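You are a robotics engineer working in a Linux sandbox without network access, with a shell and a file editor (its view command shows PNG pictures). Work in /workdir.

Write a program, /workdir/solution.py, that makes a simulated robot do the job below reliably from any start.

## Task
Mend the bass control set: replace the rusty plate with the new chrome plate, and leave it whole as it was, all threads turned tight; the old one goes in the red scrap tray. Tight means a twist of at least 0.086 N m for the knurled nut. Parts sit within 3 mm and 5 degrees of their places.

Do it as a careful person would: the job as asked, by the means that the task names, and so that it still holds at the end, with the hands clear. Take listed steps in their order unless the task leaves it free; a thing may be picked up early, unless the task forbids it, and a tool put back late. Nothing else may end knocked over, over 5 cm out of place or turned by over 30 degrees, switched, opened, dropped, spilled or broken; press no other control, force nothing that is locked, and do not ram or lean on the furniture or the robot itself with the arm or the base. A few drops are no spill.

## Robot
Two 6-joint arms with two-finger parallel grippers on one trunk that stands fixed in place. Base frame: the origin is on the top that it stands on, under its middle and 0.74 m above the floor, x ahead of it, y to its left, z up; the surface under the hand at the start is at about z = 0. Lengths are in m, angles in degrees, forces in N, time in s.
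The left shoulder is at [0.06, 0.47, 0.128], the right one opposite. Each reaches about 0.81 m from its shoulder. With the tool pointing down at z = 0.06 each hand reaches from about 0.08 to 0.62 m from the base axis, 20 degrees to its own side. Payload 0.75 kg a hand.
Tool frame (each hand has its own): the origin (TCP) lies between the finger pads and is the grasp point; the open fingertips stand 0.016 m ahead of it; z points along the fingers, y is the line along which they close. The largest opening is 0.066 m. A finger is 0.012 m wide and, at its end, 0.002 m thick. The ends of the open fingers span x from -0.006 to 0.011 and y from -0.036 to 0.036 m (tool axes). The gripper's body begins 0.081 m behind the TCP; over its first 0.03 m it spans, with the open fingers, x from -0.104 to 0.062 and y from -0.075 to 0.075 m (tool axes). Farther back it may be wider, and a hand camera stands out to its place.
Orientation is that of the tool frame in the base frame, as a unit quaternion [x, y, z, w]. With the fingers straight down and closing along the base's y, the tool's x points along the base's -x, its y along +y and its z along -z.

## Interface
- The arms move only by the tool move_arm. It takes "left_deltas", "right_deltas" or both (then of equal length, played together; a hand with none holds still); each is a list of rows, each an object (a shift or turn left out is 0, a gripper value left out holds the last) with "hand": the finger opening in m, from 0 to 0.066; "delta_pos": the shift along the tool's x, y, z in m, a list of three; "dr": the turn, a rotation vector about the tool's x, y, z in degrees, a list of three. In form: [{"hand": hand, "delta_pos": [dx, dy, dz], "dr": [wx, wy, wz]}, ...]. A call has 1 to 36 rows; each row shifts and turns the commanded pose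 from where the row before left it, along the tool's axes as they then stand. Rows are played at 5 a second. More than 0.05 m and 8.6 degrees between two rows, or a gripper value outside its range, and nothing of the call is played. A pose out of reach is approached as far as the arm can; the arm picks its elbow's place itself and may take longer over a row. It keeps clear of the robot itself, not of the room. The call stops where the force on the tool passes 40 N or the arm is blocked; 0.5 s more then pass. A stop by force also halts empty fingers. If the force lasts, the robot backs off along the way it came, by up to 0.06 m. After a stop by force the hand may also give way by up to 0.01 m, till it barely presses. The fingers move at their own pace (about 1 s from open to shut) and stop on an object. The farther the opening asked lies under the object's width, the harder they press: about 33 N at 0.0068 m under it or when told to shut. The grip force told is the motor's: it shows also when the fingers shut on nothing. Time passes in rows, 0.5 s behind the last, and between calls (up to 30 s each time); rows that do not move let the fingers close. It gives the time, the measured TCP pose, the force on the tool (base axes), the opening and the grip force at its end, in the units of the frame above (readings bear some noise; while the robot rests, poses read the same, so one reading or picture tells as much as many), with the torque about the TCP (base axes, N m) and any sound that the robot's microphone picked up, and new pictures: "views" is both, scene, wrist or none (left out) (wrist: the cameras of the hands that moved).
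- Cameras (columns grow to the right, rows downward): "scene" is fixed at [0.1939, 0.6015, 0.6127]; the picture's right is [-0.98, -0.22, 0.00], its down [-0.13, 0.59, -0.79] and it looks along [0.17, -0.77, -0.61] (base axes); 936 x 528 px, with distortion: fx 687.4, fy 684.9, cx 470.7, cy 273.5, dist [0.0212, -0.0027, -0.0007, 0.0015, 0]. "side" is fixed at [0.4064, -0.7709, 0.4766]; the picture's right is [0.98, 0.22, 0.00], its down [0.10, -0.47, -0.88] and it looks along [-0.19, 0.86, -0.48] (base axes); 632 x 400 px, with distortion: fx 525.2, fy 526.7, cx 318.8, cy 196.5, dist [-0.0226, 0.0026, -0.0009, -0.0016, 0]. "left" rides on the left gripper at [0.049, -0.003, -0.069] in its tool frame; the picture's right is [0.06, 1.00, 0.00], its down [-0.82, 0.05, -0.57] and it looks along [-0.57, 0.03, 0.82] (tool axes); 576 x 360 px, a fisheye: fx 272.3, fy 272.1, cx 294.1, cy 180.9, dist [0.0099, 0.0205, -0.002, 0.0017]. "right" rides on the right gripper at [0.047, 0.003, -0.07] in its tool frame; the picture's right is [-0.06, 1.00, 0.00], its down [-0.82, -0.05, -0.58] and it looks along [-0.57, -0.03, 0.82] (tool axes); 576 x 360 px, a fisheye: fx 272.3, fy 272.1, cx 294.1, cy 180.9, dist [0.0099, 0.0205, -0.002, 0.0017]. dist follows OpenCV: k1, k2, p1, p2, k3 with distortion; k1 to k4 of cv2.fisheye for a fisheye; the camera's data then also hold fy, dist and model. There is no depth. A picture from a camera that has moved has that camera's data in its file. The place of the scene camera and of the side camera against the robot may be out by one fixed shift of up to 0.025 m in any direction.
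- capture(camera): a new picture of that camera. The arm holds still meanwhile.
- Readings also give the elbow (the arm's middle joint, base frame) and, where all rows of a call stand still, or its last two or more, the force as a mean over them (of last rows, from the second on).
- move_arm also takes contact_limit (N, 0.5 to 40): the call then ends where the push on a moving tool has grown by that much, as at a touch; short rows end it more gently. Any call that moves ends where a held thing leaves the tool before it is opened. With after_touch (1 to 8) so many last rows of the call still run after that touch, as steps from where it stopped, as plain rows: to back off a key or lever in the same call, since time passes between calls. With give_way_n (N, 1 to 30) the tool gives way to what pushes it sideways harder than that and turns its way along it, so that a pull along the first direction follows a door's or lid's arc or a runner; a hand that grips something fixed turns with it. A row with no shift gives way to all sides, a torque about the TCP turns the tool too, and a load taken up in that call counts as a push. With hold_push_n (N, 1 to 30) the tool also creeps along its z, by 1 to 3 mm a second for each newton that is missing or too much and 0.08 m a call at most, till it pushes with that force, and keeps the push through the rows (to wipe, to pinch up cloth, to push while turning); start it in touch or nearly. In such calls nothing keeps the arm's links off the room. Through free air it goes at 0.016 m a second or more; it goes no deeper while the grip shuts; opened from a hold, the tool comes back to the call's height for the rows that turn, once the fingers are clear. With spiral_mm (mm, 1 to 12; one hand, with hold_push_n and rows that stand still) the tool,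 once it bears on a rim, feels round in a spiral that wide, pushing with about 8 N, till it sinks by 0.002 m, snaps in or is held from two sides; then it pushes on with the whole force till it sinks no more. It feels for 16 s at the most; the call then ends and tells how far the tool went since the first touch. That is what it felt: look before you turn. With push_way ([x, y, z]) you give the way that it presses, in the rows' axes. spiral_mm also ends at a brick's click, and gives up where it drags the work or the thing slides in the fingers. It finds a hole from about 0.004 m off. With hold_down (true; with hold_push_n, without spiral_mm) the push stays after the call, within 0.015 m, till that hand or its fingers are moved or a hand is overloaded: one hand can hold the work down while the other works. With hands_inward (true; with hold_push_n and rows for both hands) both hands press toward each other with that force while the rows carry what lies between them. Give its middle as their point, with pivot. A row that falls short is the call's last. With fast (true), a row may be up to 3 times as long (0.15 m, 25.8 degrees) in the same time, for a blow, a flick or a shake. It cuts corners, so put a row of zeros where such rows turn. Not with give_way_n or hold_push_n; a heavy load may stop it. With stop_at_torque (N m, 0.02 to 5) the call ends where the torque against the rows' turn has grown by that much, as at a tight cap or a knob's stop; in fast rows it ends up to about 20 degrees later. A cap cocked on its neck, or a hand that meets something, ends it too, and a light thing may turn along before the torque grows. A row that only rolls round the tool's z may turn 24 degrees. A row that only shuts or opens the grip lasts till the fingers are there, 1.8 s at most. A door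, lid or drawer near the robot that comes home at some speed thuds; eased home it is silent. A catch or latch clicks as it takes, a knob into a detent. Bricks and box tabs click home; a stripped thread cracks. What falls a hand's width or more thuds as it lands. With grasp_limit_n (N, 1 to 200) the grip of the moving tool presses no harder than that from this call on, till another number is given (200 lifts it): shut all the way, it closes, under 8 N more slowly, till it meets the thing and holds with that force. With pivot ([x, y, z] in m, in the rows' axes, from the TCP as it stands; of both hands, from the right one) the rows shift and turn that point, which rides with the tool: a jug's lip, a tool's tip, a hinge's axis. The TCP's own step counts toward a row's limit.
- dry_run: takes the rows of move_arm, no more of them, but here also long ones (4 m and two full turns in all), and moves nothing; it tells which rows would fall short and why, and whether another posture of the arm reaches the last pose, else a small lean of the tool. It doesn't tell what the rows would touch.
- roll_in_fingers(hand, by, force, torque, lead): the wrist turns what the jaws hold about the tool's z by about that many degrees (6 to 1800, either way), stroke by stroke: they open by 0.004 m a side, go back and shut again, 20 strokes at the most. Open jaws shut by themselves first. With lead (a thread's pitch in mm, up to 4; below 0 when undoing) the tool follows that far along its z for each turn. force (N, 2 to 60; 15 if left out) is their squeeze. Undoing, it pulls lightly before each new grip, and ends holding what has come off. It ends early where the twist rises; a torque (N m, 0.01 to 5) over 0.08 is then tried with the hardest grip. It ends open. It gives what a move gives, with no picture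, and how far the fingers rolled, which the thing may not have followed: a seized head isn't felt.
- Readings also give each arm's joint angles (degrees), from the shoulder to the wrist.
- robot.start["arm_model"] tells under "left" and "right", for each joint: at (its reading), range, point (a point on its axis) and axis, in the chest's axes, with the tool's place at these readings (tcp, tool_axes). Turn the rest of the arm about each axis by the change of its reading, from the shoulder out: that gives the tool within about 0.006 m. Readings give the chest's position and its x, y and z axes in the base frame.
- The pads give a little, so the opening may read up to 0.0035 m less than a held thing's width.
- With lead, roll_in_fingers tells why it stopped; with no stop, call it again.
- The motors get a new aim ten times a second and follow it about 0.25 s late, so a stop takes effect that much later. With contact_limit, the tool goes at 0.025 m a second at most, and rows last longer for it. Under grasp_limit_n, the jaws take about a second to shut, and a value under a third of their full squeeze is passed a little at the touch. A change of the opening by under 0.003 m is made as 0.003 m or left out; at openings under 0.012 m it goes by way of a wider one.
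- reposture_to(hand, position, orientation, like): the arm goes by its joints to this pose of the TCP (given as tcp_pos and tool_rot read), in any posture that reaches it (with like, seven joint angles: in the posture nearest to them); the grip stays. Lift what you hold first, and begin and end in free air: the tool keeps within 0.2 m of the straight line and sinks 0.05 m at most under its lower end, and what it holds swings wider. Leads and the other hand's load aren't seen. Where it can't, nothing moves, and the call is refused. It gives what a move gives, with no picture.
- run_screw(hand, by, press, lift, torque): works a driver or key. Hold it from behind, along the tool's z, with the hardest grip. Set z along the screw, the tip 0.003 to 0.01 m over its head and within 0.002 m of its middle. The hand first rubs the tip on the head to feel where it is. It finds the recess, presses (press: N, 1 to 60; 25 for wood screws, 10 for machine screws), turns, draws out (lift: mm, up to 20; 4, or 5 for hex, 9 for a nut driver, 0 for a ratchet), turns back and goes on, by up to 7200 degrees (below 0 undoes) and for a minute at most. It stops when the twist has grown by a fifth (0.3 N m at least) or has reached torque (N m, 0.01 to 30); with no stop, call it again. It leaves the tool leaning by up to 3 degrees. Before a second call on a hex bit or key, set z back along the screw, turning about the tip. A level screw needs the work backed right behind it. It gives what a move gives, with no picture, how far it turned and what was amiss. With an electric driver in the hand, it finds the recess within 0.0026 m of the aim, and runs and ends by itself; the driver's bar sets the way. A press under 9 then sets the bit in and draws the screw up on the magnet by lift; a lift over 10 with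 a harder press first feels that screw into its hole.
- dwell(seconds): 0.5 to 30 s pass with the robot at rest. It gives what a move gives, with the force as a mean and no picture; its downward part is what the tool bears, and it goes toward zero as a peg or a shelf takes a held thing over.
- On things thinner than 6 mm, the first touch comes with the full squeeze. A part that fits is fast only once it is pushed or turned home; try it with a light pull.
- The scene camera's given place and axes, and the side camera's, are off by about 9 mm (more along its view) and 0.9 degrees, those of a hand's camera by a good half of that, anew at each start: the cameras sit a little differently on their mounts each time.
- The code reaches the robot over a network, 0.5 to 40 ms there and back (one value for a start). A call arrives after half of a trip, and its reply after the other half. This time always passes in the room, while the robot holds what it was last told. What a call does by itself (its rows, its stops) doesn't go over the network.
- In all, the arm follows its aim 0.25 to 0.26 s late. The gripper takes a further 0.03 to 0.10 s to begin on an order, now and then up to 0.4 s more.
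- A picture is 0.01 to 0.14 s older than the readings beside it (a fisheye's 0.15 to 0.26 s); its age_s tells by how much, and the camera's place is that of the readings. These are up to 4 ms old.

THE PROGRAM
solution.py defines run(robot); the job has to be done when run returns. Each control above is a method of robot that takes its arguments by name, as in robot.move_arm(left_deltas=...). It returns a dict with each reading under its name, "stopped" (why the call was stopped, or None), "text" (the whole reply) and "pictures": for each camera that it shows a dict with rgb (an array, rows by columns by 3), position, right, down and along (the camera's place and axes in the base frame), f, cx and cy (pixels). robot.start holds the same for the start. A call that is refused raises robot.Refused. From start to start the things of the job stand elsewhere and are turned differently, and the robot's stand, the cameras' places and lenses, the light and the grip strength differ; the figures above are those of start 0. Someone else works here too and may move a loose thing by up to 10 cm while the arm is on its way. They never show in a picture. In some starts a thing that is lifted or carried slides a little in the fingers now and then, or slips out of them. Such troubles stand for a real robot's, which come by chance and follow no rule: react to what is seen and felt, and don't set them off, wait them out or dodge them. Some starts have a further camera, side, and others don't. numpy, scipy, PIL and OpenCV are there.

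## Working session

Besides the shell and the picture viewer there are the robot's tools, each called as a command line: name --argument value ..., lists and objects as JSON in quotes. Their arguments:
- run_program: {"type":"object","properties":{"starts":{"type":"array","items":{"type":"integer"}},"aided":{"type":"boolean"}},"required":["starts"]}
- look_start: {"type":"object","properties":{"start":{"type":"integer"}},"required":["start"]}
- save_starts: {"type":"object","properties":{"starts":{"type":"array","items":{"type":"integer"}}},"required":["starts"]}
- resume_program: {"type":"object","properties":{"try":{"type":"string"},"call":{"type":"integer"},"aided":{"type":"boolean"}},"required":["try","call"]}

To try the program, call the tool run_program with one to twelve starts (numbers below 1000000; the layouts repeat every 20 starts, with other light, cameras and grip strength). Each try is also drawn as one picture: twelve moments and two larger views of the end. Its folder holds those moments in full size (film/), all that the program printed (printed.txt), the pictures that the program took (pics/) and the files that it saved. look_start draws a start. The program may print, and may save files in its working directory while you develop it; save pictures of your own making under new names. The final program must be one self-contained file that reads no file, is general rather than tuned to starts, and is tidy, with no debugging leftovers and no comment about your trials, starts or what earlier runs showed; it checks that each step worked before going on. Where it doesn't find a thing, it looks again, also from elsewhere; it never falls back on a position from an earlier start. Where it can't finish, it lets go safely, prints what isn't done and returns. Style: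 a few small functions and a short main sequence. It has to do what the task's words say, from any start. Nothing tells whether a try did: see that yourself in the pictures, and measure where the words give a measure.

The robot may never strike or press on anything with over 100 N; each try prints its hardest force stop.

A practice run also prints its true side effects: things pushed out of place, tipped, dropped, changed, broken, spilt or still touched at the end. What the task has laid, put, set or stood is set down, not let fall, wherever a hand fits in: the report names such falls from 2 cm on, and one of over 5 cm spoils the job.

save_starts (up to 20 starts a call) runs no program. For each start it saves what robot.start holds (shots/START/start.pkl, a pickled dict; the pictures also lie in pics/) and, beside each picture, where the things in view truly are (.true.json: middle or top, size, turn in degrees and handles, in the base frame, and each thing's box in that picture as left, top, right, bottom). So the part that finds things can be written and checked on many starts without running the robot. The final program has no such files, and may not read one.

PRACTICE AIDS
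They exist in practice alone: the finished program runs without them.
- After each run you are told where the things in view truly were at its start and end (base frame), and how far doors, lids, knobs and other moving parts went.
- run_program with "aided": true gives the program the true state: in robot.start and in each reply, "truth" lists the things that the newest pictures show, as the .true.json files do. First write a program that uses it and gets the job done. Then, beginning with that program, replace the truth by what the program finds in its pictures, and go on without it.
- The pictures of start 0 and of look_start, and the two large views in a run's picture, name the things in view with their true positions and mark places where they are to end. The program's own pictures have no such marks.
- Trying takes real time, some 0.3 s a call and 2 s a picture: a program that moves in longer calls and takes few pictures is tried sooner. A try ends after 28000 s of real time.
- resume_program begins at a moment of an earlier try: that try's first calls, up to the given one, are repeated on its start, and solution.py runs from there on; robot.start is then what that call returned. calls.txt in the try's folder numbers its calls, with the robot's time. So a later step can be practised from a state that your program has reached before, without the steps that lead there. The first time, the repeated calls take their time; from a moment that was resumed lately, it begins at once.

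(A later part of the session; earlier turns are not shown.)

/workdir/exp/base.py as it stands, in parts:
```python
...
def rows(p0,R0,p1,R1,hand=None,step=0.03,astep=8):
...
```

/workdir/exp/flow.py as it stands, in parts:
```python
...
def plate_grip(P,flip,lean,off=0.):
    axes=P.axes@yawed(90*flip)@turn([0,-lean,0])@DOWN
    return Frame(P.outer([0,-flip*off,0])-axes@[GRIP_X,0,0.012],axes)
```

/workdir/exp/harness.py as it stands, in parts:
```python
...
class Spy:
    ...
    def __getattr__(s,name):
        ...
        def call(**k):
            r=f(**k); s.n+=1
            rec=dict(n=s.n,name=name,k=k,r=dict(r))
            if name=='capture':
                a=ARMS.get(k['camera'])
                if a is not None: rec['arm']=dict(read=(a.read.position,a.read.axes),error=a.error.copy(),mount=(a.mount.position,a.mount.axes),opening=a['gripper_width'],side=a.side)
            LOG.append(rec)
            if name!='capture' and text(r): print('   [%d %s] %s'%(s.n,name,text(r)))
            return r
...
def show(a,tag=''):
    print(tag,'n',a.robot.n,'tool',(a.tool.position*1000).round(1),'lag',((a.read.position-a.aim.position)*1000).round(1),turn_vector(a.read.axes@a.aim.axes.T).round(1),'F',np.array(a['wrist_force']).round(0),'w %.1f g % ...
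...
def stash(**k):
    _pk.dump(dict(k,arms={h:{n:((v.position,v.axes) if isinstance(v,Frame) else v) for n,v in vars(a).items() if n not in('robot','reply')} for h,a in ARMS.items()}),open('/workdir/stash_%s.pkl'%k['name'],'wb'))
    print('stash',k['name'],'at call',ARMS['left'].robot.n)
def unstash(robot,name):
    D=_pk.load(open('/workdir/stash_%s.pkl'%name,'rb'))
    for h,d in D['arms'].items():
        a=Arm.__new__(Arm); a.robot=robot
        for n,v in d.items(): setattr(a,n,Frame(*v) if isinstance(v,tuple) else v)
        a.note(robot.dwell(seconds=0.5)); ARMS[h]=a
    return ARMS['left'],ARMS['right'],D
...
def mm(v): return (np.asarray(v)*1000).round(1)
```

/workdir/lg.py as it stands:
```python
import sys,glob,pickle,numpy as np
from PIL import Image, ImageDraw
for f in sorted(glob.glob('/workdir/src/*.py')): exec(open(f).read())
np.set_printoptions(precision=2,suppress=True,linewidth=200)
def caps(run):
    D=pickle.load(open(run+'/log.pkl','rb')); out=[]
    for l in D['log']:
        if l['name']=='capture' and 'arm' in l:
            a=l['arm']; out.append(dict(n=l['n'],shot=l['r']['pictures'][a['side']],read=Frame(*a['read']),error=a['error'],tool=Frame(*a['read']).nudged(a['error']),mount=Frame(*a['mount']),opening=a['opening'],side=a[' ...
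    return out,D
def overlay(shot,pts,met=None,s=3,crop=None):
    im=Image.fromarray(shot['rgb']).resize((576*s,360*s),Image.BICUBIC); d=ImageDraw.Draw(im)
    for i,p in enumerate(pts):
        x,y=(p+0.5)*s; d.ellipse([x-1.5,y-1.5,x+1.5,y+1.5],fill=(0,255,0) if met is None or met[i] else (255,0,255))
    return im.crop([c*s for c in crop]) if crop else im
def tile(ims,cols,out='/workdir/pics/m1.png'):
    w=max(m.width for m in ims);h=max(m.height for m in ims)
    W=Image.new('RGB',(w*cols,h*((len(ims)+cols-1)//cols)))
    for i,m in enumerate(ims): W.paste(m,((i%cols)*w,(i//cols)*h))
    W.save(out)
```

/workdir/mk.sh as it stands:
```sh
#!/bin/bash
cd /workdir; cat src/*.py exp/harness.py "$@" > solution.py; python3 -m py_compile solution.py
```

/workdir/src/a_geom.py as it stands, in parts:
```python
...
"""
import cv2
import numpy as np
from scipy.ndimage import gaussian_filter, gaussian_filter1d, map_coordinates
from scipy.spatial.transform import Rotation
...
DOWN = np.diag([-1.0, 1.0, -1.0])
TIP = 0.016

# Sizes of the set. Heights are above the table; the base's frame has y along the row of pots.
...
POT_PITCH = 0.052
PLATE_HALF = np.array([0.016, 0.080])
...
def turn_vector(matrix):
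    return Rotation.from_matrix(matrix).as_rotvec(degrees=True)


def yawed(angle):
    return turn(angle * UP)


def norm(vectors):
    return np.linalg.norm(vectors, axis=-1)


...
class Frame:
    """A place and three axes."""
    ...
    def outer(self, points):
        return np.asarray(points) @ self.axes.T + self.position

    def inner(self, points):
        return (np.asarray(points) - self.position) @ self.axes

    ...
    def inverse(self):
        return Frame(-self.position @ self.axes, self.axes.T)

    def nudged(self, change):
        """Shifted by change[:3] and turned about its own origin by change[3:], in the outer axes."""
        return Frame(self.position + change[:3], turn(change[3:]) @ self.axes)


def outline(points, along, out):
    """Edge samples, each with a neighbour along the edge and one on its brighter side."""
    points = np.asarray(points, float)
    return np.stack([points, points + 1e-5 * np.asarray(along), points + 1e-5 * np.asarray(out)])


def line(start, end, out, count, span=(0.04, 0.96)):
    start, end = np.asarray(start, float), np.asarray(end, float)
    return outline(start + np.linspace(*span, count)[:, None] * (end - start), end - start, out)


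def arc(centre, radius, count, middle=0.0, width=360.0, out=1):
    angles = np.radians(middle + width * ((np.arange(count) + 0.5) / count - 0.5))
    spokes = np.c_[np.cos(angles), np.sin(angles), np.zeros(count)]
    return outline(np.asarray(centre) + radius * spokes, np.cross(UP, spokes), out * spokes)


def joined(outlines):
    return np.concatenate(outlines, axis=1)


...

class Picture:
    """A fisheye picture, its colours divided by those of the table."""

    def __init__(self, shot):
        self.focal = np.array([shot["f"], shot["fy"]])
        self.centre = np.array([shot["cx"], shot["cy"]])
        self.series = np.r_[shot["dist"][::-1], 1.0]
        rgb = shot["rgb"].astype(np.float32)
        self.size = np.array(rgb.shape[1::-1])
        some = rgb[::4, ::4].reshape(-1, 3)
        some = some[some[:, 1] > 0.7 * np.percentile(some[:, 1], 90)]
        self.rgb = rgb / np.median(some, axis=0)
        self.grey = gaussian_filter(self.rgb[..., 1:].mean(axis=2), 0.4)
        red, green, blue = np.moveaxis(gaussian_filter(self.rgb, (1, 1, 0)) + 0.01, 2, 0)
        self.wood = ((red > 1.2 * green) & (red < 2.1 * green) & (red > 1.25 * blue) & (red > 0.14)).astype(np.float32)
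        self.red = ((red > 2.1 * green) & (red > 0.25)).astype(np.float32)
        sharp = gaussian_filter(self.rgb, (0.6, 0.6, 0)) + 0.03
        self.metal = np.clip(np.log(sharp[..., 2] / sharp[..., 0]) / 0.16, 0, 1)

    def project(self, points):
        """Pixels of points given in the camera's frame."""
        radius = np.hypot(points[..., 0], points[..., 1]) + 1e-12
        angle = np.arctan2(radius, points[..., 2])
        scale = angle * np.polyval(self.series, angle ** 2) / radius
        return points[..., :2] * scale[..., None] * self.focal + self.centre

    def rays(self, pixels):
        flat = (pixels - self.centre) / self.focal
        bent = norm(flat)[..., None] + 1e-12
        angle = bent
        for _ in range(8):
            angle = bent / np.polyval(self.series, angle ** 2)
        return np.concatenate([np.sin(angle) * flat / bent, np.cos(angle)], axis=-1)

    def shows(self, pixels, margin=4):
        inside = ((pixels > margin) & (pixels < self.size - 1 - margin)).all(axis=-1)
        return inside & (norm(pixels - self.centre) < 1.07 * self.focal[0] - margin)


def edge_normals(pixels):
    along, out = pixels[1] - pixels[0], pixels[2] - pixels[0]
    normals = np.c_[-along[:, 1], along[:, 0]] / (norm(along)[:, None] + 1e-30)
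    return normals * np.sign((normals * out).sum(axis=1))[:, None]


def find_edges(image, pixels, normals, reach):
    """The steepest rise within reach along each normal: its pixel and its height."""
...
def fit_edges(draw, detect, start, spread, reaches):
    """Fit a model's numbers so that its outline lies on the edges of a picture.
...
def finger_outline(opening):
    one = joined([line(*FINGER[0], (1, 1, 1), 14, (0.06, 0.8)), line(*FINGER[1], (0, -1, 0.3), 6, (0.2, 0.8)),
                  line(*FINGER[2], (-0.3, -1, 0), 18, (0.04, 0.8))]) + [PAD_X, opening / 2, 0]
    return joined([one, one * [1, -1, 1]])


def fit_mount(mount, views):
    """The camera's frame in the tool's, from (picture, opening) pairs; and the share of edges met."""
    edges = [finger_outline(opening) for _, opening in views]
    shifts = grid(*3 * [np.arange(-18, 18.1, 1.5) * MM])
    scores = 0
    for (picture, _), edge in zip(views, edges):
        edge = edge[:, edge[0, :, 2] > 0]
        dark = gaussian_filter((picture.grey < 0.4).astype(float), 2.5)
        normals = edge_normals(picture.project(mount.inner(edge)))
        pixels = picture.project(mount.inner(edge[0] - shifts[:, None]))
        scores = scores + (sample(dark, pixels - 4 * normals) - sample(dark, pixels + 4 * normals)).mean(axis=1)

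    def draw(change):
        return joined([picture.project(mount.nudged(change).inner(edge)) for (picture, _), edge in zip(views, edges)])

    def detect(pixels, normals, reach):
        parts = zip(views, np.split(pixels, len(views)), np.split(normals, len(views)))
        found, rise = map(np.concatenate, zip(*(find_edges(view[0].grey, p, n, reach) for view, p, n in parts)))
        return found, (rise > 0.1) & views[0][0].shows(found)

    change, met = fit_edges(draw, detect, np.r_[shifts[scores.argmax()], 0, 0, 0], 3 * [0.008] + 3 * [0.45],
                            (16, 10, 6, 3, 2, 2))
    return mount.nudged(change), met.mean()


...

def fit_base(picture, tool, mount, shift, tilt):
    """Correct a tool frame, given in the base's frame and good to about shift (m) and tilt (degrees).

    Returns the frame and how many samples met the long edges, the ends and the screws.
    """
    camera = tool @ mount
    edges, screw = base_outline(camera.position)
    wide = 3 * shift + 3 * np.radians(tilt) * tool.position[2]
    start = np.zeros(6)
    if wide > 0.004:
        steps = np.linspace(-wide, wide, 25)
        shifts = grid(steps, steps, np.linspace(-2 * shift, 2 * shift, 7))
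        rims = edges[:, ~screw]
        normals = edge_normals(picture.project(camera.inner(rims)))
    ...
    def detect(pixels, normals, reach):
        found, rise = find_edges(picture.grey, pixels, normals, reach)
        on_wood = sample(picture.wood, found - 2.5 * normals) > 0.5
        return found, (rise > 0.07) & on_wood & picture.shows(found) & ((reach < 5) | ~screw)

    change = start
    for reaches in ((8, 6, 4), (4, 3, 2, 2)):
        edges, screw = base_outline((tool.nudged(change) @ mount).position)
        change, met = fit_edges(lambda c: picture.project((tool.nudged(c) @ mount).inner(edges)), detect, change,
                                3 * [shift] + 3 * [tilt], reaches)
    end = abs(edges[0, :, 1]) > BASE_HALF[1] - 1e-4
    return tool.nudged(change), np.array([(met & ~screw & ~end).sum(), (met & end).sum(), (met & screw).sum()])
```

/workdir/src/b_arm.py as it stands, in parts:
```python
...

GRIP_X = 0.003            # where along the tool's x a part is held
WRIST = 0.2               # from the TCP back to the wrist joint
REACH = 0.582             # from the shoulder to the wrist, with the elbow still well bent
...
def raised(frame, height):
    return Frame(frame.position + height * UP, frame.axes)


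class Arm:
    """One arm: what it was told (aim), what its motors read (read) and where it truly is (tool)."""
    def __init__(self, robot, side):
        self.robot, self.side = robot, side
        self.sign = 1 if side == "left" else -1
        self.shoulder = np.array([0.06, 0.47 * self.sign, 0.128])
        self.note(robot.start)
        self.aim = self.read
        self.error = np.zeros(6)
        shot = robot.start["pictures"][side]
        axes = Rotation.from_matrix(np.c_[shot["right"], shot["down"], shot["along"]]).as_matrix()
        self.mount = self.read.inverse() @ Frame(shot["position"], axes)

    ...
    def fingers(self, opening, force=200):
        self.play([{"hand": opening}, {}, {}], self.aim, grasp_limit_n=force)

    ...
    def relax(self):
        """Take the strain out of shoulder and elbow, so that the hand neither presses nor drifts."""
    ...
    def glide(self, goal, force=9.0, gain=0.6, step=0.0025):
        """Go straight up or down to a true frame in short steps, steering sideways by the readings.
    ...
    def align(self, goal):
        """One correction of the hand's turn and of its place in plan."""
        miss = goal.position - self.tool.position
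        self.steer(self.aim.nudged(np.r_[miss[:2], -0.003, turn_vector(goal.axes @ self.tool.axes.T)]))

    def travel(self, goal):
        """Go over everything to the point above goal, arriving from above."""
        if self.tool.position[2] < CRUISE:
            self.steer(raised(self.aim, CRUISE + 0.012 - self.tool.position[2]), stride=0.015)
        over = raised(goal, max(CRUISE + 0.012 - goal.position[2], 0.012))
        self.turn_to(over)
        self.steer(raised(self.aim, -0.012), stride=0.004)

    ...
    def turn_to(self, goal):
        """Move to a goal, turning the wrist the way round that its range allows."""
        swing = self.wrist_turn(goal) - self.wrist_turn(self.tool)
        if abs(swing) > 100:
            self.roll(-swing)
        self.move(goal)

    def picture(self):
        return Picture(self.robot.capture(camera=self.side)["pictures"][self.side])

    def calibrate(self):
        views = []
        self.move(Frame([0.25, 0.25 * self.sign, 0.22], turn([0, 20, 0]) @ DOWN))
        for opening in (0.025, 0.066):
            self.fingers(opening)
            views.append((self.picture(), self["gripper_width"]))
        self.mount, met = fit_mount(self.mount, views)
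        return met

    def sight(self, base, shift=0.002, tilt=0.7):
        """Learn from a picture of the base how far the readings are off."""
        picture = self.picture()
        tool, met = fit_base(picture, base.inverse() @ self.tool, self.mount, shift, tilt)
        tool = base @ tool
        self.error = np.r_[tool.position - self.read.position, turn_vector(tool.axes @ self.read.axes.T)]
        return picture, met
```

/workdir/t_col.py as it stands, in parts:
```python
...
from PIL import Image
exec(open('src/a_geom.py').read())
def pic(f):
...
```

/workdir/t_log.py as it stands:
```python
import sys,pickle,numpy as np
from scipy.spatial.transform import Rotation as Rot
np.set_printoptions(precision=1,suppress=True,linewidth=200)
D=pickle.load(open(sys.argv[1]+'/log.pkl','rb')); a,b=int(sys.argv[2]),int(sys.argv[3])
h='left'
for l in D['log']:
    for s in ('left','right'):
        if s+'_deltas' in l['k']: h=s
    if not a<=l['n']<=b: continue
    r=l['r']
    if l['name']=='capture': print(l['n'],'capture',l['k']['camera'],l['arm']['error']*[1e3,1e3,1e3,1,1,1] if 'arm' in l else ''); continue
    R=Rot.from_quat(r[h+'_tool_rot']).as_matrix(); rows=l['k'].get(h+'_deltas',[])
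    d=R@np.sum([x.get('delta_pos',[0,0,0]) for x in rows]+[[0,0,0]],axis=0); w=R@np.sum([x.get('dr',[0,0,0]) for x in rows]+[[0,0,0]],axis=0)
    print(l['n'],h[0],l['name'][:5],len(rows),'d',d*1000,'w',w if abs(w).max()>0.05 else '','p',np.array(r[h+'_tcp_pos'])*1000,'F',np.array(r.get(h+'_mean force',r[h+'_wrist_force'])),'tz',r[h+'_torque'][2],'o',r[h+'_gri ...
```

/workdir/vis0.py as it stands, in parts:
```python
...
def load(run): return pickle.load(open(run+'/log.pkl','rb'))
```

```bash
cd /workdir; python3 - <<'E'
s=open('src/a_geom.py').read()
s=s.replace('''import cv2
import numpy as np
''','''from collections import namedtuple

import cv2
import numpy as np
''')
old=s[s.index('class Picture:'):s.index('    def project(self, points):')]
new='''class Picture:
    """A hand camera's picture, its colours divided by those of the table.

    tool is where the hand was, mount the camera's frame in it, held the half size of what it carried.
    """

    def __init__(self, shot, tool, mount, opening, held):
        self.tool, self.mount, self.opening, self.held = tool, mount, opening, held
        self.focal = np.array([shot["f"], shot["fy"]])
        self.centre = np.array([shot["cx"], shot["cy"]])
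        self.series = np.r_[shot["dist"][::-1], 1.0]
        rgb = shot["rgb"].astype(np.float32)
        self.size = np.array(rgb.shape[1::-1])
        some = rgb[::4, ::4].reshape(-1, 3)
        rgb /= np.median(some[some[:, 1] > 0.7 * np.percentile(some[:, 1], 90)], axis=0)
        self.grey = gaussian_filter(rgb[..., 1:].mean(axis=2), 0.4)
        red, green, blue = np.moveaxis(gaussian_filter(rgb, (1, 1, 0)) + 0.01, 2, 0)
        self.wood = ((red > 1.2 * green) & (red < 2.1 * green) & (red > 1.25 * blue) & (red > 0.14)).astype(np.float32)
        self.red = ((red > 2.1 * green) & (red > 0.25)).astype(np.float32)
        sharp = gaussian_filter(rgb, (0.6, 0.6, 0)) + 0.03
        self.blue = np.log(sharp[..., 2] / sharp[..., 0]) / 0.16
        self.metal = np.clip(self.blue, 0, 1)

'''
s=s.replace(old,new)
old=s[s.index('    def rays(self, pixels):'):s.index('    def shows(self, pixels')]
s=s.replace(old,'')
s=s.replace('''(norm(pixels - self.centre) < 1.07 * self.focal[0] - margin)

''','''(norm(pixels - self.centre) < 1.07 * self.focal[0] - margin)

    def clear(self, points):
        """Which points, given in the tool's frame, neither the fingers nor their load hide."""
        eye = self.mount.position
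        x, y, _ = np.moveaxis(eye + (points - eye) * (TIP - eye[2]) / np.maximum(points[..., 2:] - eye[2], 1e-3), -1, 0)
        behind_load = (x < GRIP_X + 1.3 * self.held[1]) & (abs(y) < 1.15 * self.held[0])
        return ((x > 0.011) | (abs(y) < self.opening / 2 - 0.0015)) & ~behind_load

''')
s=s.replace("TIP = 0.016\n","TIP = 0.016               # from the TCP to the fingertips\nGRIP_X = 0.003            # where along the tool's x a part is held\n")
s=s.replace('''def fit_mount(mount, views):
    """The camera's frame in the tool's, from (picture, opening) pairs; and the share of edges met."""
    edges = [finger_outline(opening) for _, opening in views]''','''def fit_mount(mount, pictures):
    """The camera's frame in the tool's, from pictures of the fingers; and the share of edges met."""
    edges = [finger_outline(picture.opening) for picture in pictures]''')
s=s.replace("for (picture, _), edge in zip(views, edges)","for picture, edge in zip(pictures, edges)")
s=s.replace('''        parts = zip(views, np.split(pixels, len(views)), np.split(normals, len(views)))
        found, rise = map(np.concatenate, zip(*(find_edges(view[0].grey, p, n, reach) for view, p, n in parts)))
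        return found, (rise > 0.1) & views[0][0].shows(found)''','''        parts = zip(pictures, np.split(pixels, len(pictures)), np.split(normals, len(pictures)))
        found, rise = map(np.concatenate, zip(*(find_edges(picture.grey, p, n, reach) for picture, p, n in parts)))
        return found, (rise > 0.1) & pictures[0].shows(found)''')
s=s.replace('''def fit_base(picture, tool, mount, shift, tilt):
    """Correct a tool frame, given in the base's frame and good to about shift (m) and tilt (degrees).

    Returns the frame and how many samples met the long edges, the ends and the screws.
    """
    camera = tool @ mount''','''def fit_base(picture, base, shift, tilt):
    """Correct a picture's tool frame, which is good to about shift (m) and tilt (degrees).

    Returns the frame and how many samples met the long edges, the ends and the screws.
    """
    tool, mount = base.inverse() @ picture.tool, picture.mount
    camera = tool @ mount''')
s=s.replace("    return tool.nudged(change), np.array([(met & ~screw","    return base @ tool.nudged(change), np.array([(met & ~screw")
s=s.replace('''        return found, (rise > 0.07) & on_wood & picture.shows(found) & ((reach < 5) | ~screw)''','''        seen = picture.shows(found) & picture.clear(tool.nudged(change).inner(edges[0]))
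        return found, (rise > 0.07) & on_wood & seen & ((reach < 5) | ~screw)''')
open('src/a_geom.py','w').write(s)
s=open('src/b_arm.py').read()
s=s.replace("GRIP_X = 0.003            # where along the tool's x a part is held\n","")
s=s.replace('''        return Picture(self.robot.capture(camera=self.side)["pictures"][self.side])''','''        shot = self.robot.capture(camera=self.side)["pictures"][self.side]
        return Picture(shot, self.tool, self.mount, self["gripper_width"], self.held)''')
s=s.replace("        self.error = np.zeros(6)\n","        self.error = np.zeros(6)\n        self.held = (0, 0)\n")
s=s.replace('views.append((self.picture(), self["gripper_width"]))','views.append(self.picture())')
old=s[s.index("        tool, met = fit_base("):]
s=s.replace(old,'''        tool, met = fit_base(picture, base, shift, tilt)
        self.correct(tool)
        return picture, met

    def correct(self, tool):
        self.error = np.r_[tool.position - self.read.position, turn_vector(tool.axes @ self.read.axes.T)]
''')
open('src/b_arm.py','w').write(s)
s=open('exp/harness.py').read()
s=s.replace("opening=a['gripper_width'],side=a.side)","opening=a['gripper_width'],side=a.side,held=a.held)")
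s=s.replace("a=Arm.__new__(Arm); a.robot=robot","a=Arm.__new__(Arm); a.robot=robot; a.held=(0,0)")
open('exp/harness.py','w').write(s)
s=open('lg.py').read()
s=s.replace("side=a['side']))","side=a['side'],held=a.get('held',(0,0))))")
s+='''def pic(c): return Picture(c['shot'],c['tool'],c['mount'],c['opening'],c['held'])
'''
open('lg.py','w').write(s)
E
cat > src/a_things.py <<'E'


# ---------------------------------------------------------------- loose things

def plate_outline():
    x, y = PLATE_HALF[0], PLATE_HALF[1] - PLATE_HALF[0]
    sides = [line([side * x, -y, 0.002], [side * x, y, 0.002], (-side, 0, 0), 24) for side in (-1, 1)]
    ends = [arc([0, side * y, 0.002], x, 10, 90 * side, 180, -1) for side in (-1, 1)]
    return joined(sides + ends + [arc([0, k * POT_PITCH, 0.002], 0.0048, 16) for k in (-1, 0, 1)])


def fit_outline(picture, layer, camera, thing, edges, spread, reaches=(8, 5, 3, 2, 2)):
    """Correct a thing's frame by its outline. Returns it and the share of the visible samples met."""
    def draw(change):
        pixels = picture.project(camera.inner(thing.nudged(change[:6]).outer(edges)))
        return pixels + change[6] * edge_normals(pixels)

    def detect(pixels, normals, reach):
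        found, rise = find_edges(layer, pixels, normals, reach)
        return found, (rise > 0.3) & picture.shows(found)

    change, met = fit_edges(draw, detect, np.zeros(7), np.r_[spread, 0.5], reaches)
    return thing.nudged(change[:6]), met.sum() / max(picture.shows(draw(change)[0]).sum(), 1)


def levelled(thing, z):
    """The frame set flat at height z."""
    return Frame(np.r_[thing.position[:2], z], yawed(np.degrees(np.arctan2(-thing.axes[0, 1], thing.axes[1, 1]))))
E
cat > exp/m10.py <<'E'
def look_chrome(a,C,sp):
    p=a.picture(); F,q=fit_outline(p,np.clip(p.blue,-1.5,1.2),p.tool@p.mount,C,plate_outline(),sp,(14,10,6,3,2,2))
    C=levelled(F,0.018); a.correct(C@F.inverse()@a.tool); print('chrome',mm(C.position),turn_vector(C.axes),q,a.error*[1e3,1e3,1e3,1,1,1]); return C
def in_hand(a,H):
    p=a.picture(); H,q=fit_outline(p,np.clip(p.blue,-1.5,1.2),p.mount,H,plate_outline(),[.002,.0007,.0015,1,3,1.5])
    print('hand',mm(H.position),turn_vector(H.axes@H0.axes.T),q); return H
def rel(a,base,H,tag):
    P=base.inverse()@a.tool@H; print(tag,mm(P.position),turn_vector(P.axes),'F',np.array(a['wrist_force']).round(0))
def main(robot):
    global H0
    L,R,D=unstash(robot,'chrome'); base=Frame(D['base'],np.eye(3)); a=L
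    C=Frame([0.296,0.291,0.018],yawed(61))
    C=look_chrome(a,C,[.005,.005,.002,.5,.7,3])
    grip=lambda C: plate_grip(raised(C,0.001),-1,0)
    a.align(grip(C)); a.glide(raised(grip(C),0.02)); C=look_chrome(a,C,[.002,.002,.002,.5,.7,1]); a.align(grip(C)); a.glide(grip(C)); a.relax()
    C=look_chrome(a,C,[.002,.002,.002,.5,.7,1]); H0=grip(C).inverse()@C; H=a.tool.inverse()@C; print(mm(H.position),turn_vector(H.axes@H0.axes.T))
    a.fingers(0); show(a,'grip'); a.held=PLATE_HALF; H=in_hand(a,H); a.glide(raised(a.tool,0.015)); H=in_hand(a,H)
    at=lambda x,y,z,yaw: base@Frame([x,y,z],yawed(yaw))@H.inverse()
    def s(tag):
        met=a.sight(base)[1]; print(tag,met,a.error*[1e3,1e3,1e3,1,1,1]); rel(a,base,H,'   ')
    g=at(0,0,0.068,90); a.travel(g); s('cross high'); a.align(g); a.glide(g); s('cross low'); H=in_hand(a,H)
    g=at(0,0.06,0.068,0); a.turn_to(raised(g,0.012)); a.glide(g); s('offset'); H=in_hand(a,H)
    g=at(0,0,0.062,0); a.turn_to(raised(g,0.018)); a.glide(raised(g,0.008)); a.align(g); a.glide(g); rel(a,base,H,'before'); s('aligned'); H=in_hand(a,H)
    stash(name='hover',base=base.position,H=(H.position,H.axes))
    g=at(0,0,0.032,0)
    for z in np.arange(0.026,-0.001,-0.002):
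        ok=a.glide(raised(g,z),step=0.0015); rel(a,base,H,ok)
        if not ok: break
    a.picture()
E
./mk.sh exp/flow.py exp/m10.py
```

```text
(no output)
```

resume_program --try "runs/017_start4" --call 831 --aided true

```text
start 4: the program ran to its end; ended at 797 s after 112 calls; force stops 0; side effects: cp plate is still touched; picture: runs/018_start4/film.png
truly, at the start (base frame, m): chrome plate middle [0.296, 0.291, 0.019], turned -29.0 degrees; knurled nut middle [0.266, 0.112, 0.039], turned -90.0 degrees; dome knob middle [0.266, 0.112, 0.053], turned -90.0 degrees; knurled nut middle [0.266, 0.06, 0.039], turned -90.0 degrees; dome knob middle [0.266, 0.06, 0.053], turned -90.0 degrees; knurled nut middle [0.266, 0.008, 0.039], turned -90.0 degrees; dome knob middle [0.266, 0.008, 0.053], turned -90.0 degrees; rusty plate middle [0.266, 0.06, 0.035], turned -90.0 degrees; red scrap tray top [0.298, -0.105, 0.004], turned 82.0 degrees; scrap tray middle [0.298, -0.105, 0.014], turned 82.0 degrees; plate rest middle [0.296, 0.291, 0.009], turned -119.0 degrees; leaflet middle [0.549, 0.128, 0.133], turned -90.0 degrees; keeper bar middle [0.306, -0.38, 0.018], turned -90.0 degrees; keeper bar middle [0.251, -0.38, 0.018], turned -90.0 degrees; ribbed board middle [0.251, -0.38, 0.007], turned -90.0 degrees; ferrite bar middle [0.196, -0.38, 0.018], turned -90.0 degrees
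truly, at the end (base frame, m): chrome plate middle [0.266, 0.059, 0.035], turned -90.0 degrees; knurled nut middle [0.201, 0.108, 0.003], turned -158.0 degrees; dome knob middle [0.157, 0.109, 0.009], turned -90.0 degrees; knurled nut middle [0.2, 0.057, 0.003], turned -158.0 degrees; dome knob middle [0.154, 0.067, 0.009], turned -106.0 degrees; knurled nut middle [0.201, 0.005, 0.003], turned -159.0 degrees; dome knob middle [0.172, 0.056, 0.01], turned 132.0 degrees; rusty plate middle [0.298, -0.103, 0.029], turned -96.0 degrees; red scrap tray top [0.299, -0.104, 0.004], turned 82.0 degrees; scrap tray middle [0.299, -0.104, 0.014], turned 82.0 degrees; keeper bar middle [0.251, -0.38, 0.018], turned -90.0 degrees; keeper bar middle [0.306, -0.38, 0.018], turned -90.0 degrees; ferrite bar middle [0.196, -0.38, 0.018], turned -90.0 degrees; ribbed board middle [0.251, -0.38, 0.007], turned -90.0 degrees; plate rest middle [0.296, 0.291, 0.009], turned -119.0 degrees; leaflet middle [0.549, 0.128, 0.133], turned -90.0 degrees
chrome [292.4 286.5  18. ] [ 0.    0.   61.09] 0.9761904761904762 [-3.95 -8.28  0.83 -2.23 -1.6   5.72]
chrome [292.4 288.   18. ] [ 0.   0.  61.2] 0.9887640449438202 [-4.03 -8.3   0.57 -2.2  -1.73  5.71]
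chrome [292.5 288.3  18. ] [ 0.    0.   61.19] 1.0 [-4.02 -8.32  0.25 -2.08 -1.7   5.71]
[ 4.   0.  11.1] [ 0.2   0.17 -0.27]
grip n 33 tool [296.2 286.7  29.2] lag [-1.3 -6.2  1. ] [-1.3  0.2 -0.6] F [ 2. -1. -0.] w 31.0 g 33 
hand [ 4.1  0.  11.1] [ 0.23  0.16 -0.14] 0.9186046511627907
hand [ 4.5  0.  10.6] [ 0.14  0.22 -0.2 ] 0.9058823529411765
cross high [ 9 29 31] [-3.47 -8.91  1.49 -1.88 -1.09  5.76]
    [  1.3  -3.7 102. ] [-0.5   1.03 89.41] F [ 1. -1.  2.]
cross low [ 4 22 18] [-3.35 -9.29  0.93 -1.96 -1.22  5.76]
    [-0.4 -0.3 66.6] [ 0.09  0.33 90.24] F [-1.  2.  2.]
hand [ 4.   0.1 11.2] [ 0.32  0.19 -0.21] 0.7241379310344828
offset [16  0  2] [-3.07 -7.85  0.91 -1.78 -1.31  5.87]
    [ 0.4 61.8 68.2] [-0.67  0.01 -0.41] F [ 2. -4.  0.]
hand [ 3.8 -0.  11.7] [ 0.56  0.28 -0.09] 0.8045977011494253
before [-0.6  1.1 60.5] [ 0.37  0.47 -0.2 ] F [-5. 11. -0.]
aligned [21  0  0] [-3.63 -7.85  1.02 -1.79 -1.24  5.96]
    [-1.2  1.1 60.6] [ 0.35  0.54 -0.11] F [-5. 11. -0.]
hand [ 4.2  0.  10.8] [ 0.33  0.79 -0.18] 0.8372093023255814
stash hover at call 86
True [ 1.5 -2.8 58.3] [ 0.16 -0.13 -0.02] F [ 0. -1.  2.]
True [ 0.5 -0.4 54.7] [0.47 0.05 0.14] F [ 3. -4.  1.]
True [ 0.4 -0.3 54.2] [0.38 0.13 0.06] F [ 2. -4.  1.]
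True [-0.1  1.1 51.8] [ 0.55  0.14 -0.02] F [ 2. -5.  2.]
True [ 0.6 -0.1 49.8] [ 0.15 -0.12  0.14] F [ 1. -2.  3.]
True [ 0.7  0.  48.3] [ 0.07 -0.05  0.14] F [ 0. -1.  3.]
True [ 0.4  0.7 46. ] [ 0.15 -0.12  0.3 ] F [ 1. -0.  3.]
True [ 0.4  0.3 43.6] [ 0.31 -0.11  0.31] F [ 1. -0.  2.]
True [ 0.4  0.6 40. ] [ 0.39 -0.02  0.47] F [0. 1. 3.]
True [ 0.4  0.6 40. ] [ 0.39 -0.02  0.47] F [0. 1. 3.]
True [ 0.5  0.8 37.4] [0.46 0.06 0.55] F [-1.  2.  3.]
True [ 0.2  0.6 34.8] [0.54 0.15 0.63] F [0. 5. 4.]
True [ 0.3  0.7 34. ] [0.7  0.16 0.63] F [-1.  2.  5.]
False [ 0.4  0.8 34. ] [0.7  0.16 0.63] F [ 1. -0. 10.]
```

```bash
cd /workdir; python3 t_log.py runs/018_start4 52 112 | cut -c1-150; cat t_trk.py | head -30
```

```text
52 l move_ 1 d [-0.2  0.  -5. ] w  p [274.   68.4  93. ] F [ 2.1 -0.9  3.2] tz -0.12 o 0.031
53 l move_ 1 d [-0.1  0.2 -2.5] w  p [274.2  68.2  90.4] F [ 1.  -0.4  2.6] tz -0.12 o 0.031
54 l move_ 1 d [-0.2  0.3 -2.5] w  p [273.6  69.2  87. ] F [ 2.  -0.6  2.3] tz -0.09 o 0.031
55 l move_ 1 d [ 0.2 -0.3 -2.5] w  p [273.8  68.7  85.1] F [1.2 0.3 3.3] tz -0.09 o 0.031
56 l move_ 1 d [ 0.1  0.  -2.5] w  p [273.8  68.3  82.6] F [ 1.3 -0.6  2.7] tz -0.05 o 0.031
57 l move_ 1 d [ 0.1  0.3 -2.5] w  p [273.8  68.5  80.2] F [ 0.8 -0.6  3.4] tz -0.08 o 0.031
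58 l move_ 1 d [ 0.1  0.1 -2.5] w  p [273.5  68.9  78. ] F [ 0.7 -0.6  2.6] tz -0.08 o 0.031
59 l move_ 1 d [ 0.2 -0.  -1. ] w  p [273.4  69.   76.2] F [-0.8  2.   1.8] tz -0.04 o 0.031
60 capture left [-3.5 -8.9  1.5 -1.9 -1.1  5.8]
61 capture left [-3.4 -9.3  0.9 -2.  -1.2  5.8]
62 l move_ 12 d [34.9 33.7 20.1] w [ -3.5   3.4 -90.5] p [267.6 120.4  88.8] F [  4.8 -11.4  -1.7] tz 0.1 o 0.031
63 l move_ 1 d [ 1.   2.9 -2.5] w  p [268.1 123.4  86.3] F [ 4.9 -8.9 -1.9] tz 0.07 o 0.031
64 l move_ 1 d [ 0.6  1.1 -2.5] w  p [268.6 124.6  84.8] F [ 4.5 -9.8 -2.2] tz 0.09 o 0.031
65 l move_ 1 d [ 0.3  0.4 -2.5] w  p [268.6 124.9  83.1] F [ 5.  -9.  -1.9] tz 0.09 o 0.031
66 l move_ 1 d [ 0.3  0.2 -2.5] w  p [269.2 125.5  82.1] F [ 3.2 -7.7 -0.2] tz 0.1 o 0.031
67 l move_ 1 d [-0.  -0.2 -2.5] w  p [269.4 125.1  80.9] F [ 3.8 -6.1 -0.2] tz 0.06 o 0.031
68 l move_ 1 d [-0.1  0.1 -2.5] w  p [269.7 124.8  80.3] F [ 1.7 -5.   0.4] tz 0.11 o 0.031
69 l move_ 1 d [-0.3  0.3 -2.1] w  p [269.3 125.8  78.5] F [ 2.1 -4.4  0.5] tz 0.07 o 0.031
70 capture left [-3.4 -9.3  0.9 -2.  -1.2  5.8]
71 capture left [-3.1 -7.9  0.9 -1.8 -1.3  5.9]
72 l move_ 3 d [ -2.7 -66.   18.5] w [-0.3 -0.1  0. ] p [267.3  64.7  95.1] F [-5.1  9.8 -2.1] tz -0.11 o 0.031
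73 l move_ 1 d [ 1.  -0.4 -2.5] w  p [268.1  63.5  93.4] F [-3.6  8.6 -0.7] tz -0.07 o 0.031
74 l move_ 1 d [ 0.5  0.3 -2.5] w  p [268.4  62.4  92. ] F [-2.5  6.7  0.7] tz -0.03 o 0.031
75 l move_ 1 d [ 0.3  1.  -2.5] w  p [269.2  61.1  91.1] F [ 1.5 -1.2  2.2] tz -0.02 o 0.031
76 l move_ 1 d [-0.1  1.8 -2.5] w  p [268.7  62.   87.3] F [ 0.9 -2.6  2.5] tz 0.05 o 0.031
77 l move_ 1 d [ 0.2  1.2 -2.5] w  p [268.4  62.7  85.1] F [ 2.5 -4.   1.8] tz 0.08 o 0.031
78 l move_ 1 d [ 0.3  0.8 -2.5] w  p [268.   64.3  81.6] F [ 1.7 -3.9  2.2] tz 0.08 o 0.031
79 l move_ 1 d [ 0.6 -0.1 -1. ] w  p [268.1  64.4  81.4] F [-1.3 -1.1  1.7] tz 0.09 o 0.031
80 l move_ 1 d [ 0.5 -0.2 -1. ] w  p [268.4  64.1  81.3] F [ 0.3 -0.3  1.8] tz 0.04 o 0.031
81 l move_ 1 d [ 0.3 -0.  -1. ] w  p [268.9  63.8  81.2] F [-1.1  0.5  2.3] tz 0.12 o 0.031
82 l move_ 1 d [ 0.   0.3 -3. ] w [1.  0.4 0.7] p [268.   66.1  75.5] F [-4.4  6.5 -0.3] tz -0.1 o 0.031
83 l move_ 1 d [ 0.6 -1.2 -2.5] w  p [268.1  66.4  73.3] F [-3.8  7.9 -0.3] tz -0.12 o 0.031
84 l move_ 1 d [ 0.5 -1.4 -1. ] w  p [268.4  65.1  71.3] F [-5.4 10.8 -0.5] tz -0.09 o 0.031
85 capture left [-3.1 -7.9  0.9 -1.8 -1.3  5.9]
86 capture left [-3.6 -7.9  1.  -1.8 -1.2  6. ]
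87 l move_ 1 d [ 0.7 -0.8 -1.5] w  p [269.2  64.3  69.7] F [-5.7  9.7 -0.9] tz -0.09 o 0.031
88 l move_ 1 d [ 0.2 -0.3 -1.5] w  p [269.7  63.6  69. ] F [-4.8  8.1  0. ] tz -0.08 o 0.031
89 l move_ 1 d [-0.1  0.1 -1.2] w  p [270.1  62.8  68.5] F [-4.9  6.4  1.3] tz -0.09 o 0.031
90 l move_ 1 d [-0.3  0.6 -1. ] w  p [270.5  61.9  68.3] F [-0.3  1.2  1.8] tz -0.07 o 0.031
91 l move_ 1 d [-0.6  1.1 -1. ] w  p [271.   61.   68.1] F [ 0.5 -1.3  1.8] tz -0.07 o 0.031
92 l move_ 1 d [-0.9  1.7 -1.5] w  p [270.   63.3  64.5] F [ 2.8 -3.5  1.3] tz -0.09 o 0.031
93 l move_ 1 d [-0.3  0.3 -1. ] w  p [270.   63.4  64. ] F [ 1.6 -4.4  1.2] tz -0.08 o 0.031
94 l move_ 1 d [-0.3  0.2 -1.5] w  p [269.4  64.8  61.6] F [ 2.3 -5.   1.7] tz -0.08 o 0.031
95 l move_ 1 d [ 0.1 -0.6 -1.5] w  p [269.6  64.5  61.4] F [ 0.4 -0.8  1.6] tz -0.12 o 0.031
96 l move_ 1 d [-0.  -0.5 -1.5] w  p [269.9  63.7  61.3] F [-1.   1.4  2.2] tz -0.1 o 0.031
97 l move_ 1 d [-0.2  0.  -1.5] w  p [270.5  63.1  60.5] F [1.2 0.3 3. ] tz -0.09 o 0.031
98 l move_ 1 d [-0.6  0.4 -1. ] w  p [270.1  63.7  59.6] F [ 0.8 -2.   3.2] tz -0.09 o 0.031
99 l move_ 1 d [-0.3  0.  -1.5] w  p [270.2  63.8  58.1] F [ 0.4 -1.   3.1] tz -0.09 o 0.031
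100 l move_ 1 d [-0.4 -0.  -1.5] w  p [270.   64.4  56.7] F [ 0.7 -0.6  3.5] tz -0.1 o 0.031
101 l move_ 1 d [-0.3 -0.4 -1. ] w  p [269.9  64.5  55.8] F [ 0.7 -0.5  3. ] tz -0.09 o 0.031
102 l move_ 1 d [-0.2 -0.4 -1.5] w  p [269.9  64.   53.4] F [ 1.1 -0.1  1.7] tz -0.09 o 0.031
103 l move_ 1 d [-0.2 -0.1 -1.5] w  p [270.   64.2  52.9] F [0.3 0.5 4.4] tz -0.06 o 0.031
104 l move_ 1 d [-0.3 -0.3 -1.1] w  p [270.2  64.2  52.8] F [0.6 0.3 5.5] tz -0.05 o 0.031
105 l move_ 1 d [-0.4 -0.3 -1. ] w  p [270.   64.3  49.8] F [0.2 1.2 2.8] tz -0.09 o 0.031
106 l move_ 1 d [-0.3 -0.3 -1.5] w  p [270.   64.6  49.1] F [1.1 0.3 3.5] tz -0.1 o 0.031
107 l move_ 1 d [-0.3 -0.5 -1.3] w  p [270.1  64.5  47.2] F [-0.8  1.8  2.7] tz -0.1 o 0.031
108 l move_ 1 d [-0.3 -0.4 -1.4] w  p [270.   64.3  46.5] F [0.  2.2 4.6] tz -0.1 o 0.031
109 l move_ 1 d [-0.3 -0.3 -1. ] w  p [269.8  64.3  44.6] F [0.3 4.8 3.5] tz -0.14 o 0.031
110 l move_ 1 d [-0.2 -0.3 -1. ] w  p [269.9  64.4  43.8] F [-0.7  1.7  5.4] tz -0.14 o 0.031
111 l move_ 1 d [-0.2 -0.4 -1.5] w  p [270.   64.5  43.8] F [ 1.4 -0.2  9.8] tz -0.1 o 0.031
112 capture left [-3.6 -7.9  1.  -1.8 -1.2  6. ]
exec(open('src/a_geom.py').read())
import pickle,glob,time
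np.set_printoptions(precision=4,suppress=True,linewidth=200)
old=pickle.load(open('mounts.pkl','rb'))
def tf(r,h): return Frame(r[h+'_tcp_pos'],Rotation.from_quat(r[h+'_tool_rot']).as_matrix())
OUT=[]
for run in sorted(glob.glob('runs/003_*')):
    D=pickle.load(open(run+'/log.pkl','rb')); ctr=np.array([t for t in D['start']['truth'] if t['name']=='rusty plate'][0]['centre'])*[1,1,0]
    for h in ('left','right'):
        L=[l for l in D['log'] if l['tag']=='cal' and l['h']==h]; s=L[0]['pic']
        m0=tf(L[0]['r'],h).inverse()@Frame(s['position'],Rotation.from_matrix(np.c_[s['right'],s['down'],s['along']]).as_matrix())
        t=time.time(); m,q=fit_mount(m0,[(Picture(l['pic']),l['r'][h+'_gripper_width']) for l in (L[0],L[2])])
        print(run,h,((m.position-old[run+h][0]-[PAD_X,0,0])*1000).round(2),turn_vector(m.axes@old[run+h][1].T).round(2),round(q,2),round(time.time()-t,2))
        corr=np.zeros(6); first=True; rows=[]
        for l in D['log']:
            if l['tag']!='blk' or l['h']!=h: continue
            T=tf(l['r'],h); T.position-=ctr; t=time.time()
            F,n=fit_base(Picture(l['pic']),T.nudged(corr),m,*((0.008,4) if first else (0.002,0.7)))
            c=np.r_[F.position-T.position,turn_vector(F.axes@T.axes.T)]
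            if first: corr=c
            first=False; rows.append(c); OUT.append((run,h,l['r'],T,c,n))
            if run[-2:] in('t5',): print('    ',T.position,(c[:3]*1000).round(1),c[3:].round(2),n,round(time.time()-t,2))
        rows=np.array(rows)[[0,1,2,3,4,5,6,8]]; print('   mean',(rows.mean(0)*[1000,1000,1000,1,1,1]).round(1),'sd',(rows.std(0)*[1000,1000,1000,1,1,1]).round(2))
pickle.dump([(a,b,r,T.position,T.axes,c,n) for a,b,r,T,c,n in OUT],open('corr.pkl','wb'))
```

```bash
cd /workdir; cat > t_gl.py <<'E'
from lg import *
def glides(run):
    D=pickle.load(open(run+'/log.pkl','rb')); seq=[]; out=[]
    for l in D['log']:
        if l['name']=='capture': continue
        h=[s for s in('left','right') if s+'_deltas' in l['k']]
        ok=False
        if h:
            h=h[0]; rows=l['k'][h+'_deltas']; r=l['r']; R=Rotation.from_quat(r[h+'_tool_rot']).as_matrix()
            if len(rows)==1 and 'delta_pos' in rows[0] and (R@rows[0]['delta_pos'])[2]<-0.0007: ok=True; seq.append((l['n'],h,np.array(r[h+'_tcp_pos']),np.array(r[h+'_wrist_force'])))
        if not ok:
            if len(seq)>8: out.append(seq)
            seq=[]
    return out
if __name__=='__main__':
  for s in glides(sys.argv[1]):
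    P=np.array([x[2] for x in s]); sh=np.array([0.06,0.47 if s[0][1]=='left' else -0.47]); u=P[-1,:2]-sh; u/=norm(u); ref=np.median(P[-6:,:2],0); d=(P[:,:2]-ref)*1e3
    k=min(len(s),16)
    print(s[0][0],'z  ',' '.join('%5.0f'%v for v in (P[0,2]-P[:k,2])*1e3)); print('    rad',' '.join('%5.1f'%v for v in d[:k]@u)); print('    tan',' '.join('%5.1f'%v for v in d[:k]@[-u[1],u[0]]))
E
python3 t_gl.py runs/016_start4
```

```text
17 z       0     5    10    15    20    25    28    31    33    35    38    40    41
    rad   0.5  -0.6  -0.7  -0.8   0.4   0.4  -0.3   0.3  -0.2  -0.5   0.0   0.1   0.1
    tan   0.0   0.0  -0.1   0.1   0.2   0.3   0.3   0.2  -0.0   0.2   0.0   0.2  -0.5
49 z       0     4     9    14    19    24    30    34    39    44    50    54    59    62    65    67
    rad   0.4   0.5   0.7  -0.5   0.2   0.4  -0.5  -0.3   0.7  -0.2   0.2   0.2   0.7  -0.0  -0.5  -0.0
    tan   0.8   0.7   0.6   0.2   0.3   0.1   0.2  -0.0   0.2  -0.0   0.0   0.1  -0.1   0.0  -0.2   0.0
96 z       0     3     8    13    18    23    25    29    31    33    36    38    40
    rad  -1.1   0.4   0.4   0.8  -0.3   0.0   0.2  -0.2   0.1  -0.5   0.4   0.6  -0.2
    tan  -1.6  -1.7  -0.4  -0.5  -0.4  -0.5  -0.4  -0.1  -0.2  -0.1  -0.1  -0.1   0.2
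128 z       0     4     6    11    16    21    26    32    36    41    46    51    56    59    61    63
    rad   0.2  -0.1   0.9  -0.1   0.1   0.6  -0.4   0.6   0.7  -0.1   0.4   0.7  -0.1  -0.5   0.4  -0.5
    tan   1.3   0.1  -0.2  -0.2  -0.2  -0.4  -0.2  -0.5  -0.2  -0.3  -0.3  -0.1  -0.4  -0.3  -0.2  -0.2
175 z       0     4     9    14    19    24    27    30    34    35    36    39
    rad   0.1  -0.2  -0.2  -0.1  -1.2  -0.3   0.5   0.5  -1.3  -0.6  -0.1   0.2
    tan  -2.2  -1.1  -0.5  -0.6  -0.6  -0.5  -0.2  -0.2  -0.3   0.1  -0.0   0.1
234 z       0     3     8    13    17    22    27    33    35    38    40    42    44    47    50    51
    rad   0.8  -0.5   0.3   0.1   0.3   0.5  -0.4   0.7  -0.1  -0.1  -0.1   0.0  -0.6   0.1   0.1   0.1
    tan  -0.8  -0.6  -0.5  -0.4  -0.3  -0.3  -0.3  -0.3  -0.0  -0.0  -0.1  -0.4  -0.1   0.1   0.1   0.1
308 z       0     3     8    13    18    23    28    33    38    44    48    53    58    64    68    71
    rad   0.0  -0.9  -0.8  -0.4  -0.4   0.3   0.0  -0.2  -0.9  -0.1   0.6   0.1  -0.2   0.4  -0.2  -0.7
    tan   0.1  -0.1  -0.3  -0.3  -0.3  -0.1  -0.2  -0.4   0.2   0.0  -0.1  -0.2  -0.0   0.3   0.2   0.2
358 z       0     5     9    12    17    22    26    32    37    39    42    45    48    49    52    54
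    rad  -2.5  -1.3   1.1   2.5   1.2   0.2   0.4  -0.3   0.7  -0.2   0.1  -1.0  -0.1   0.7   0.5  -0.1
    tan  -1.5  -0.9  -1.0  -0.7  -0.7  -0.5  -0.3  -0.3  -0.2  -0.4  -0.0  -0.0   0.0   0.1   0.1   0.0
433 z       0     3     6    11    16    20    26    31    35    40    46    51    55    60    66    68
    rad   0.5   0.3   1.1   1.6   0.4   0.3   0.8   0.9   0.3   0.5   1.0   0.6   0.8   0.0   0.7   0.8
    tan   0.4  -0.5  -0.4  -0.6  -0.4  -0.3  -0.6  -0.3  -0.3  -0.3  -0.5  -0.3  -0.5  -0.4  -0.6  -0.3
483 z       0     4     8    12    18    22    27    33    37    40    43    45    48    50    52    54
    rad  -2.1  -0.6   1.5   1.4  -0.2   0.4   0.4   0.3  -0.1  -0.4   0.1   0.6  -0.8   0.1   0.5  -0.1
    tan  -1.7  -1.7  -1.6  -0.6  -0.5  -0.3  -0.4  -0.0  -0.1  -0.0  -0.2   0.2   0.0   0.2   0.1   0.1
559 z       0     4     6    10    13    16    21    27    32    36    42    47    51    56    61    63
    rad  -0.1  -0.4  -0.2   0.1  -0.6  -0.5  -0.5  -0.2  -1.3   0.2  -0.8  -0.6  -0.2   0.1  -0.7  -0.2
    tan   0.4   0.1  -0.0   0.1  -0.2  -0.0  -0.0   0.1  -0.3   0.0  -0.1  -0.2   0.2   0.0   0.1  -0.1
```

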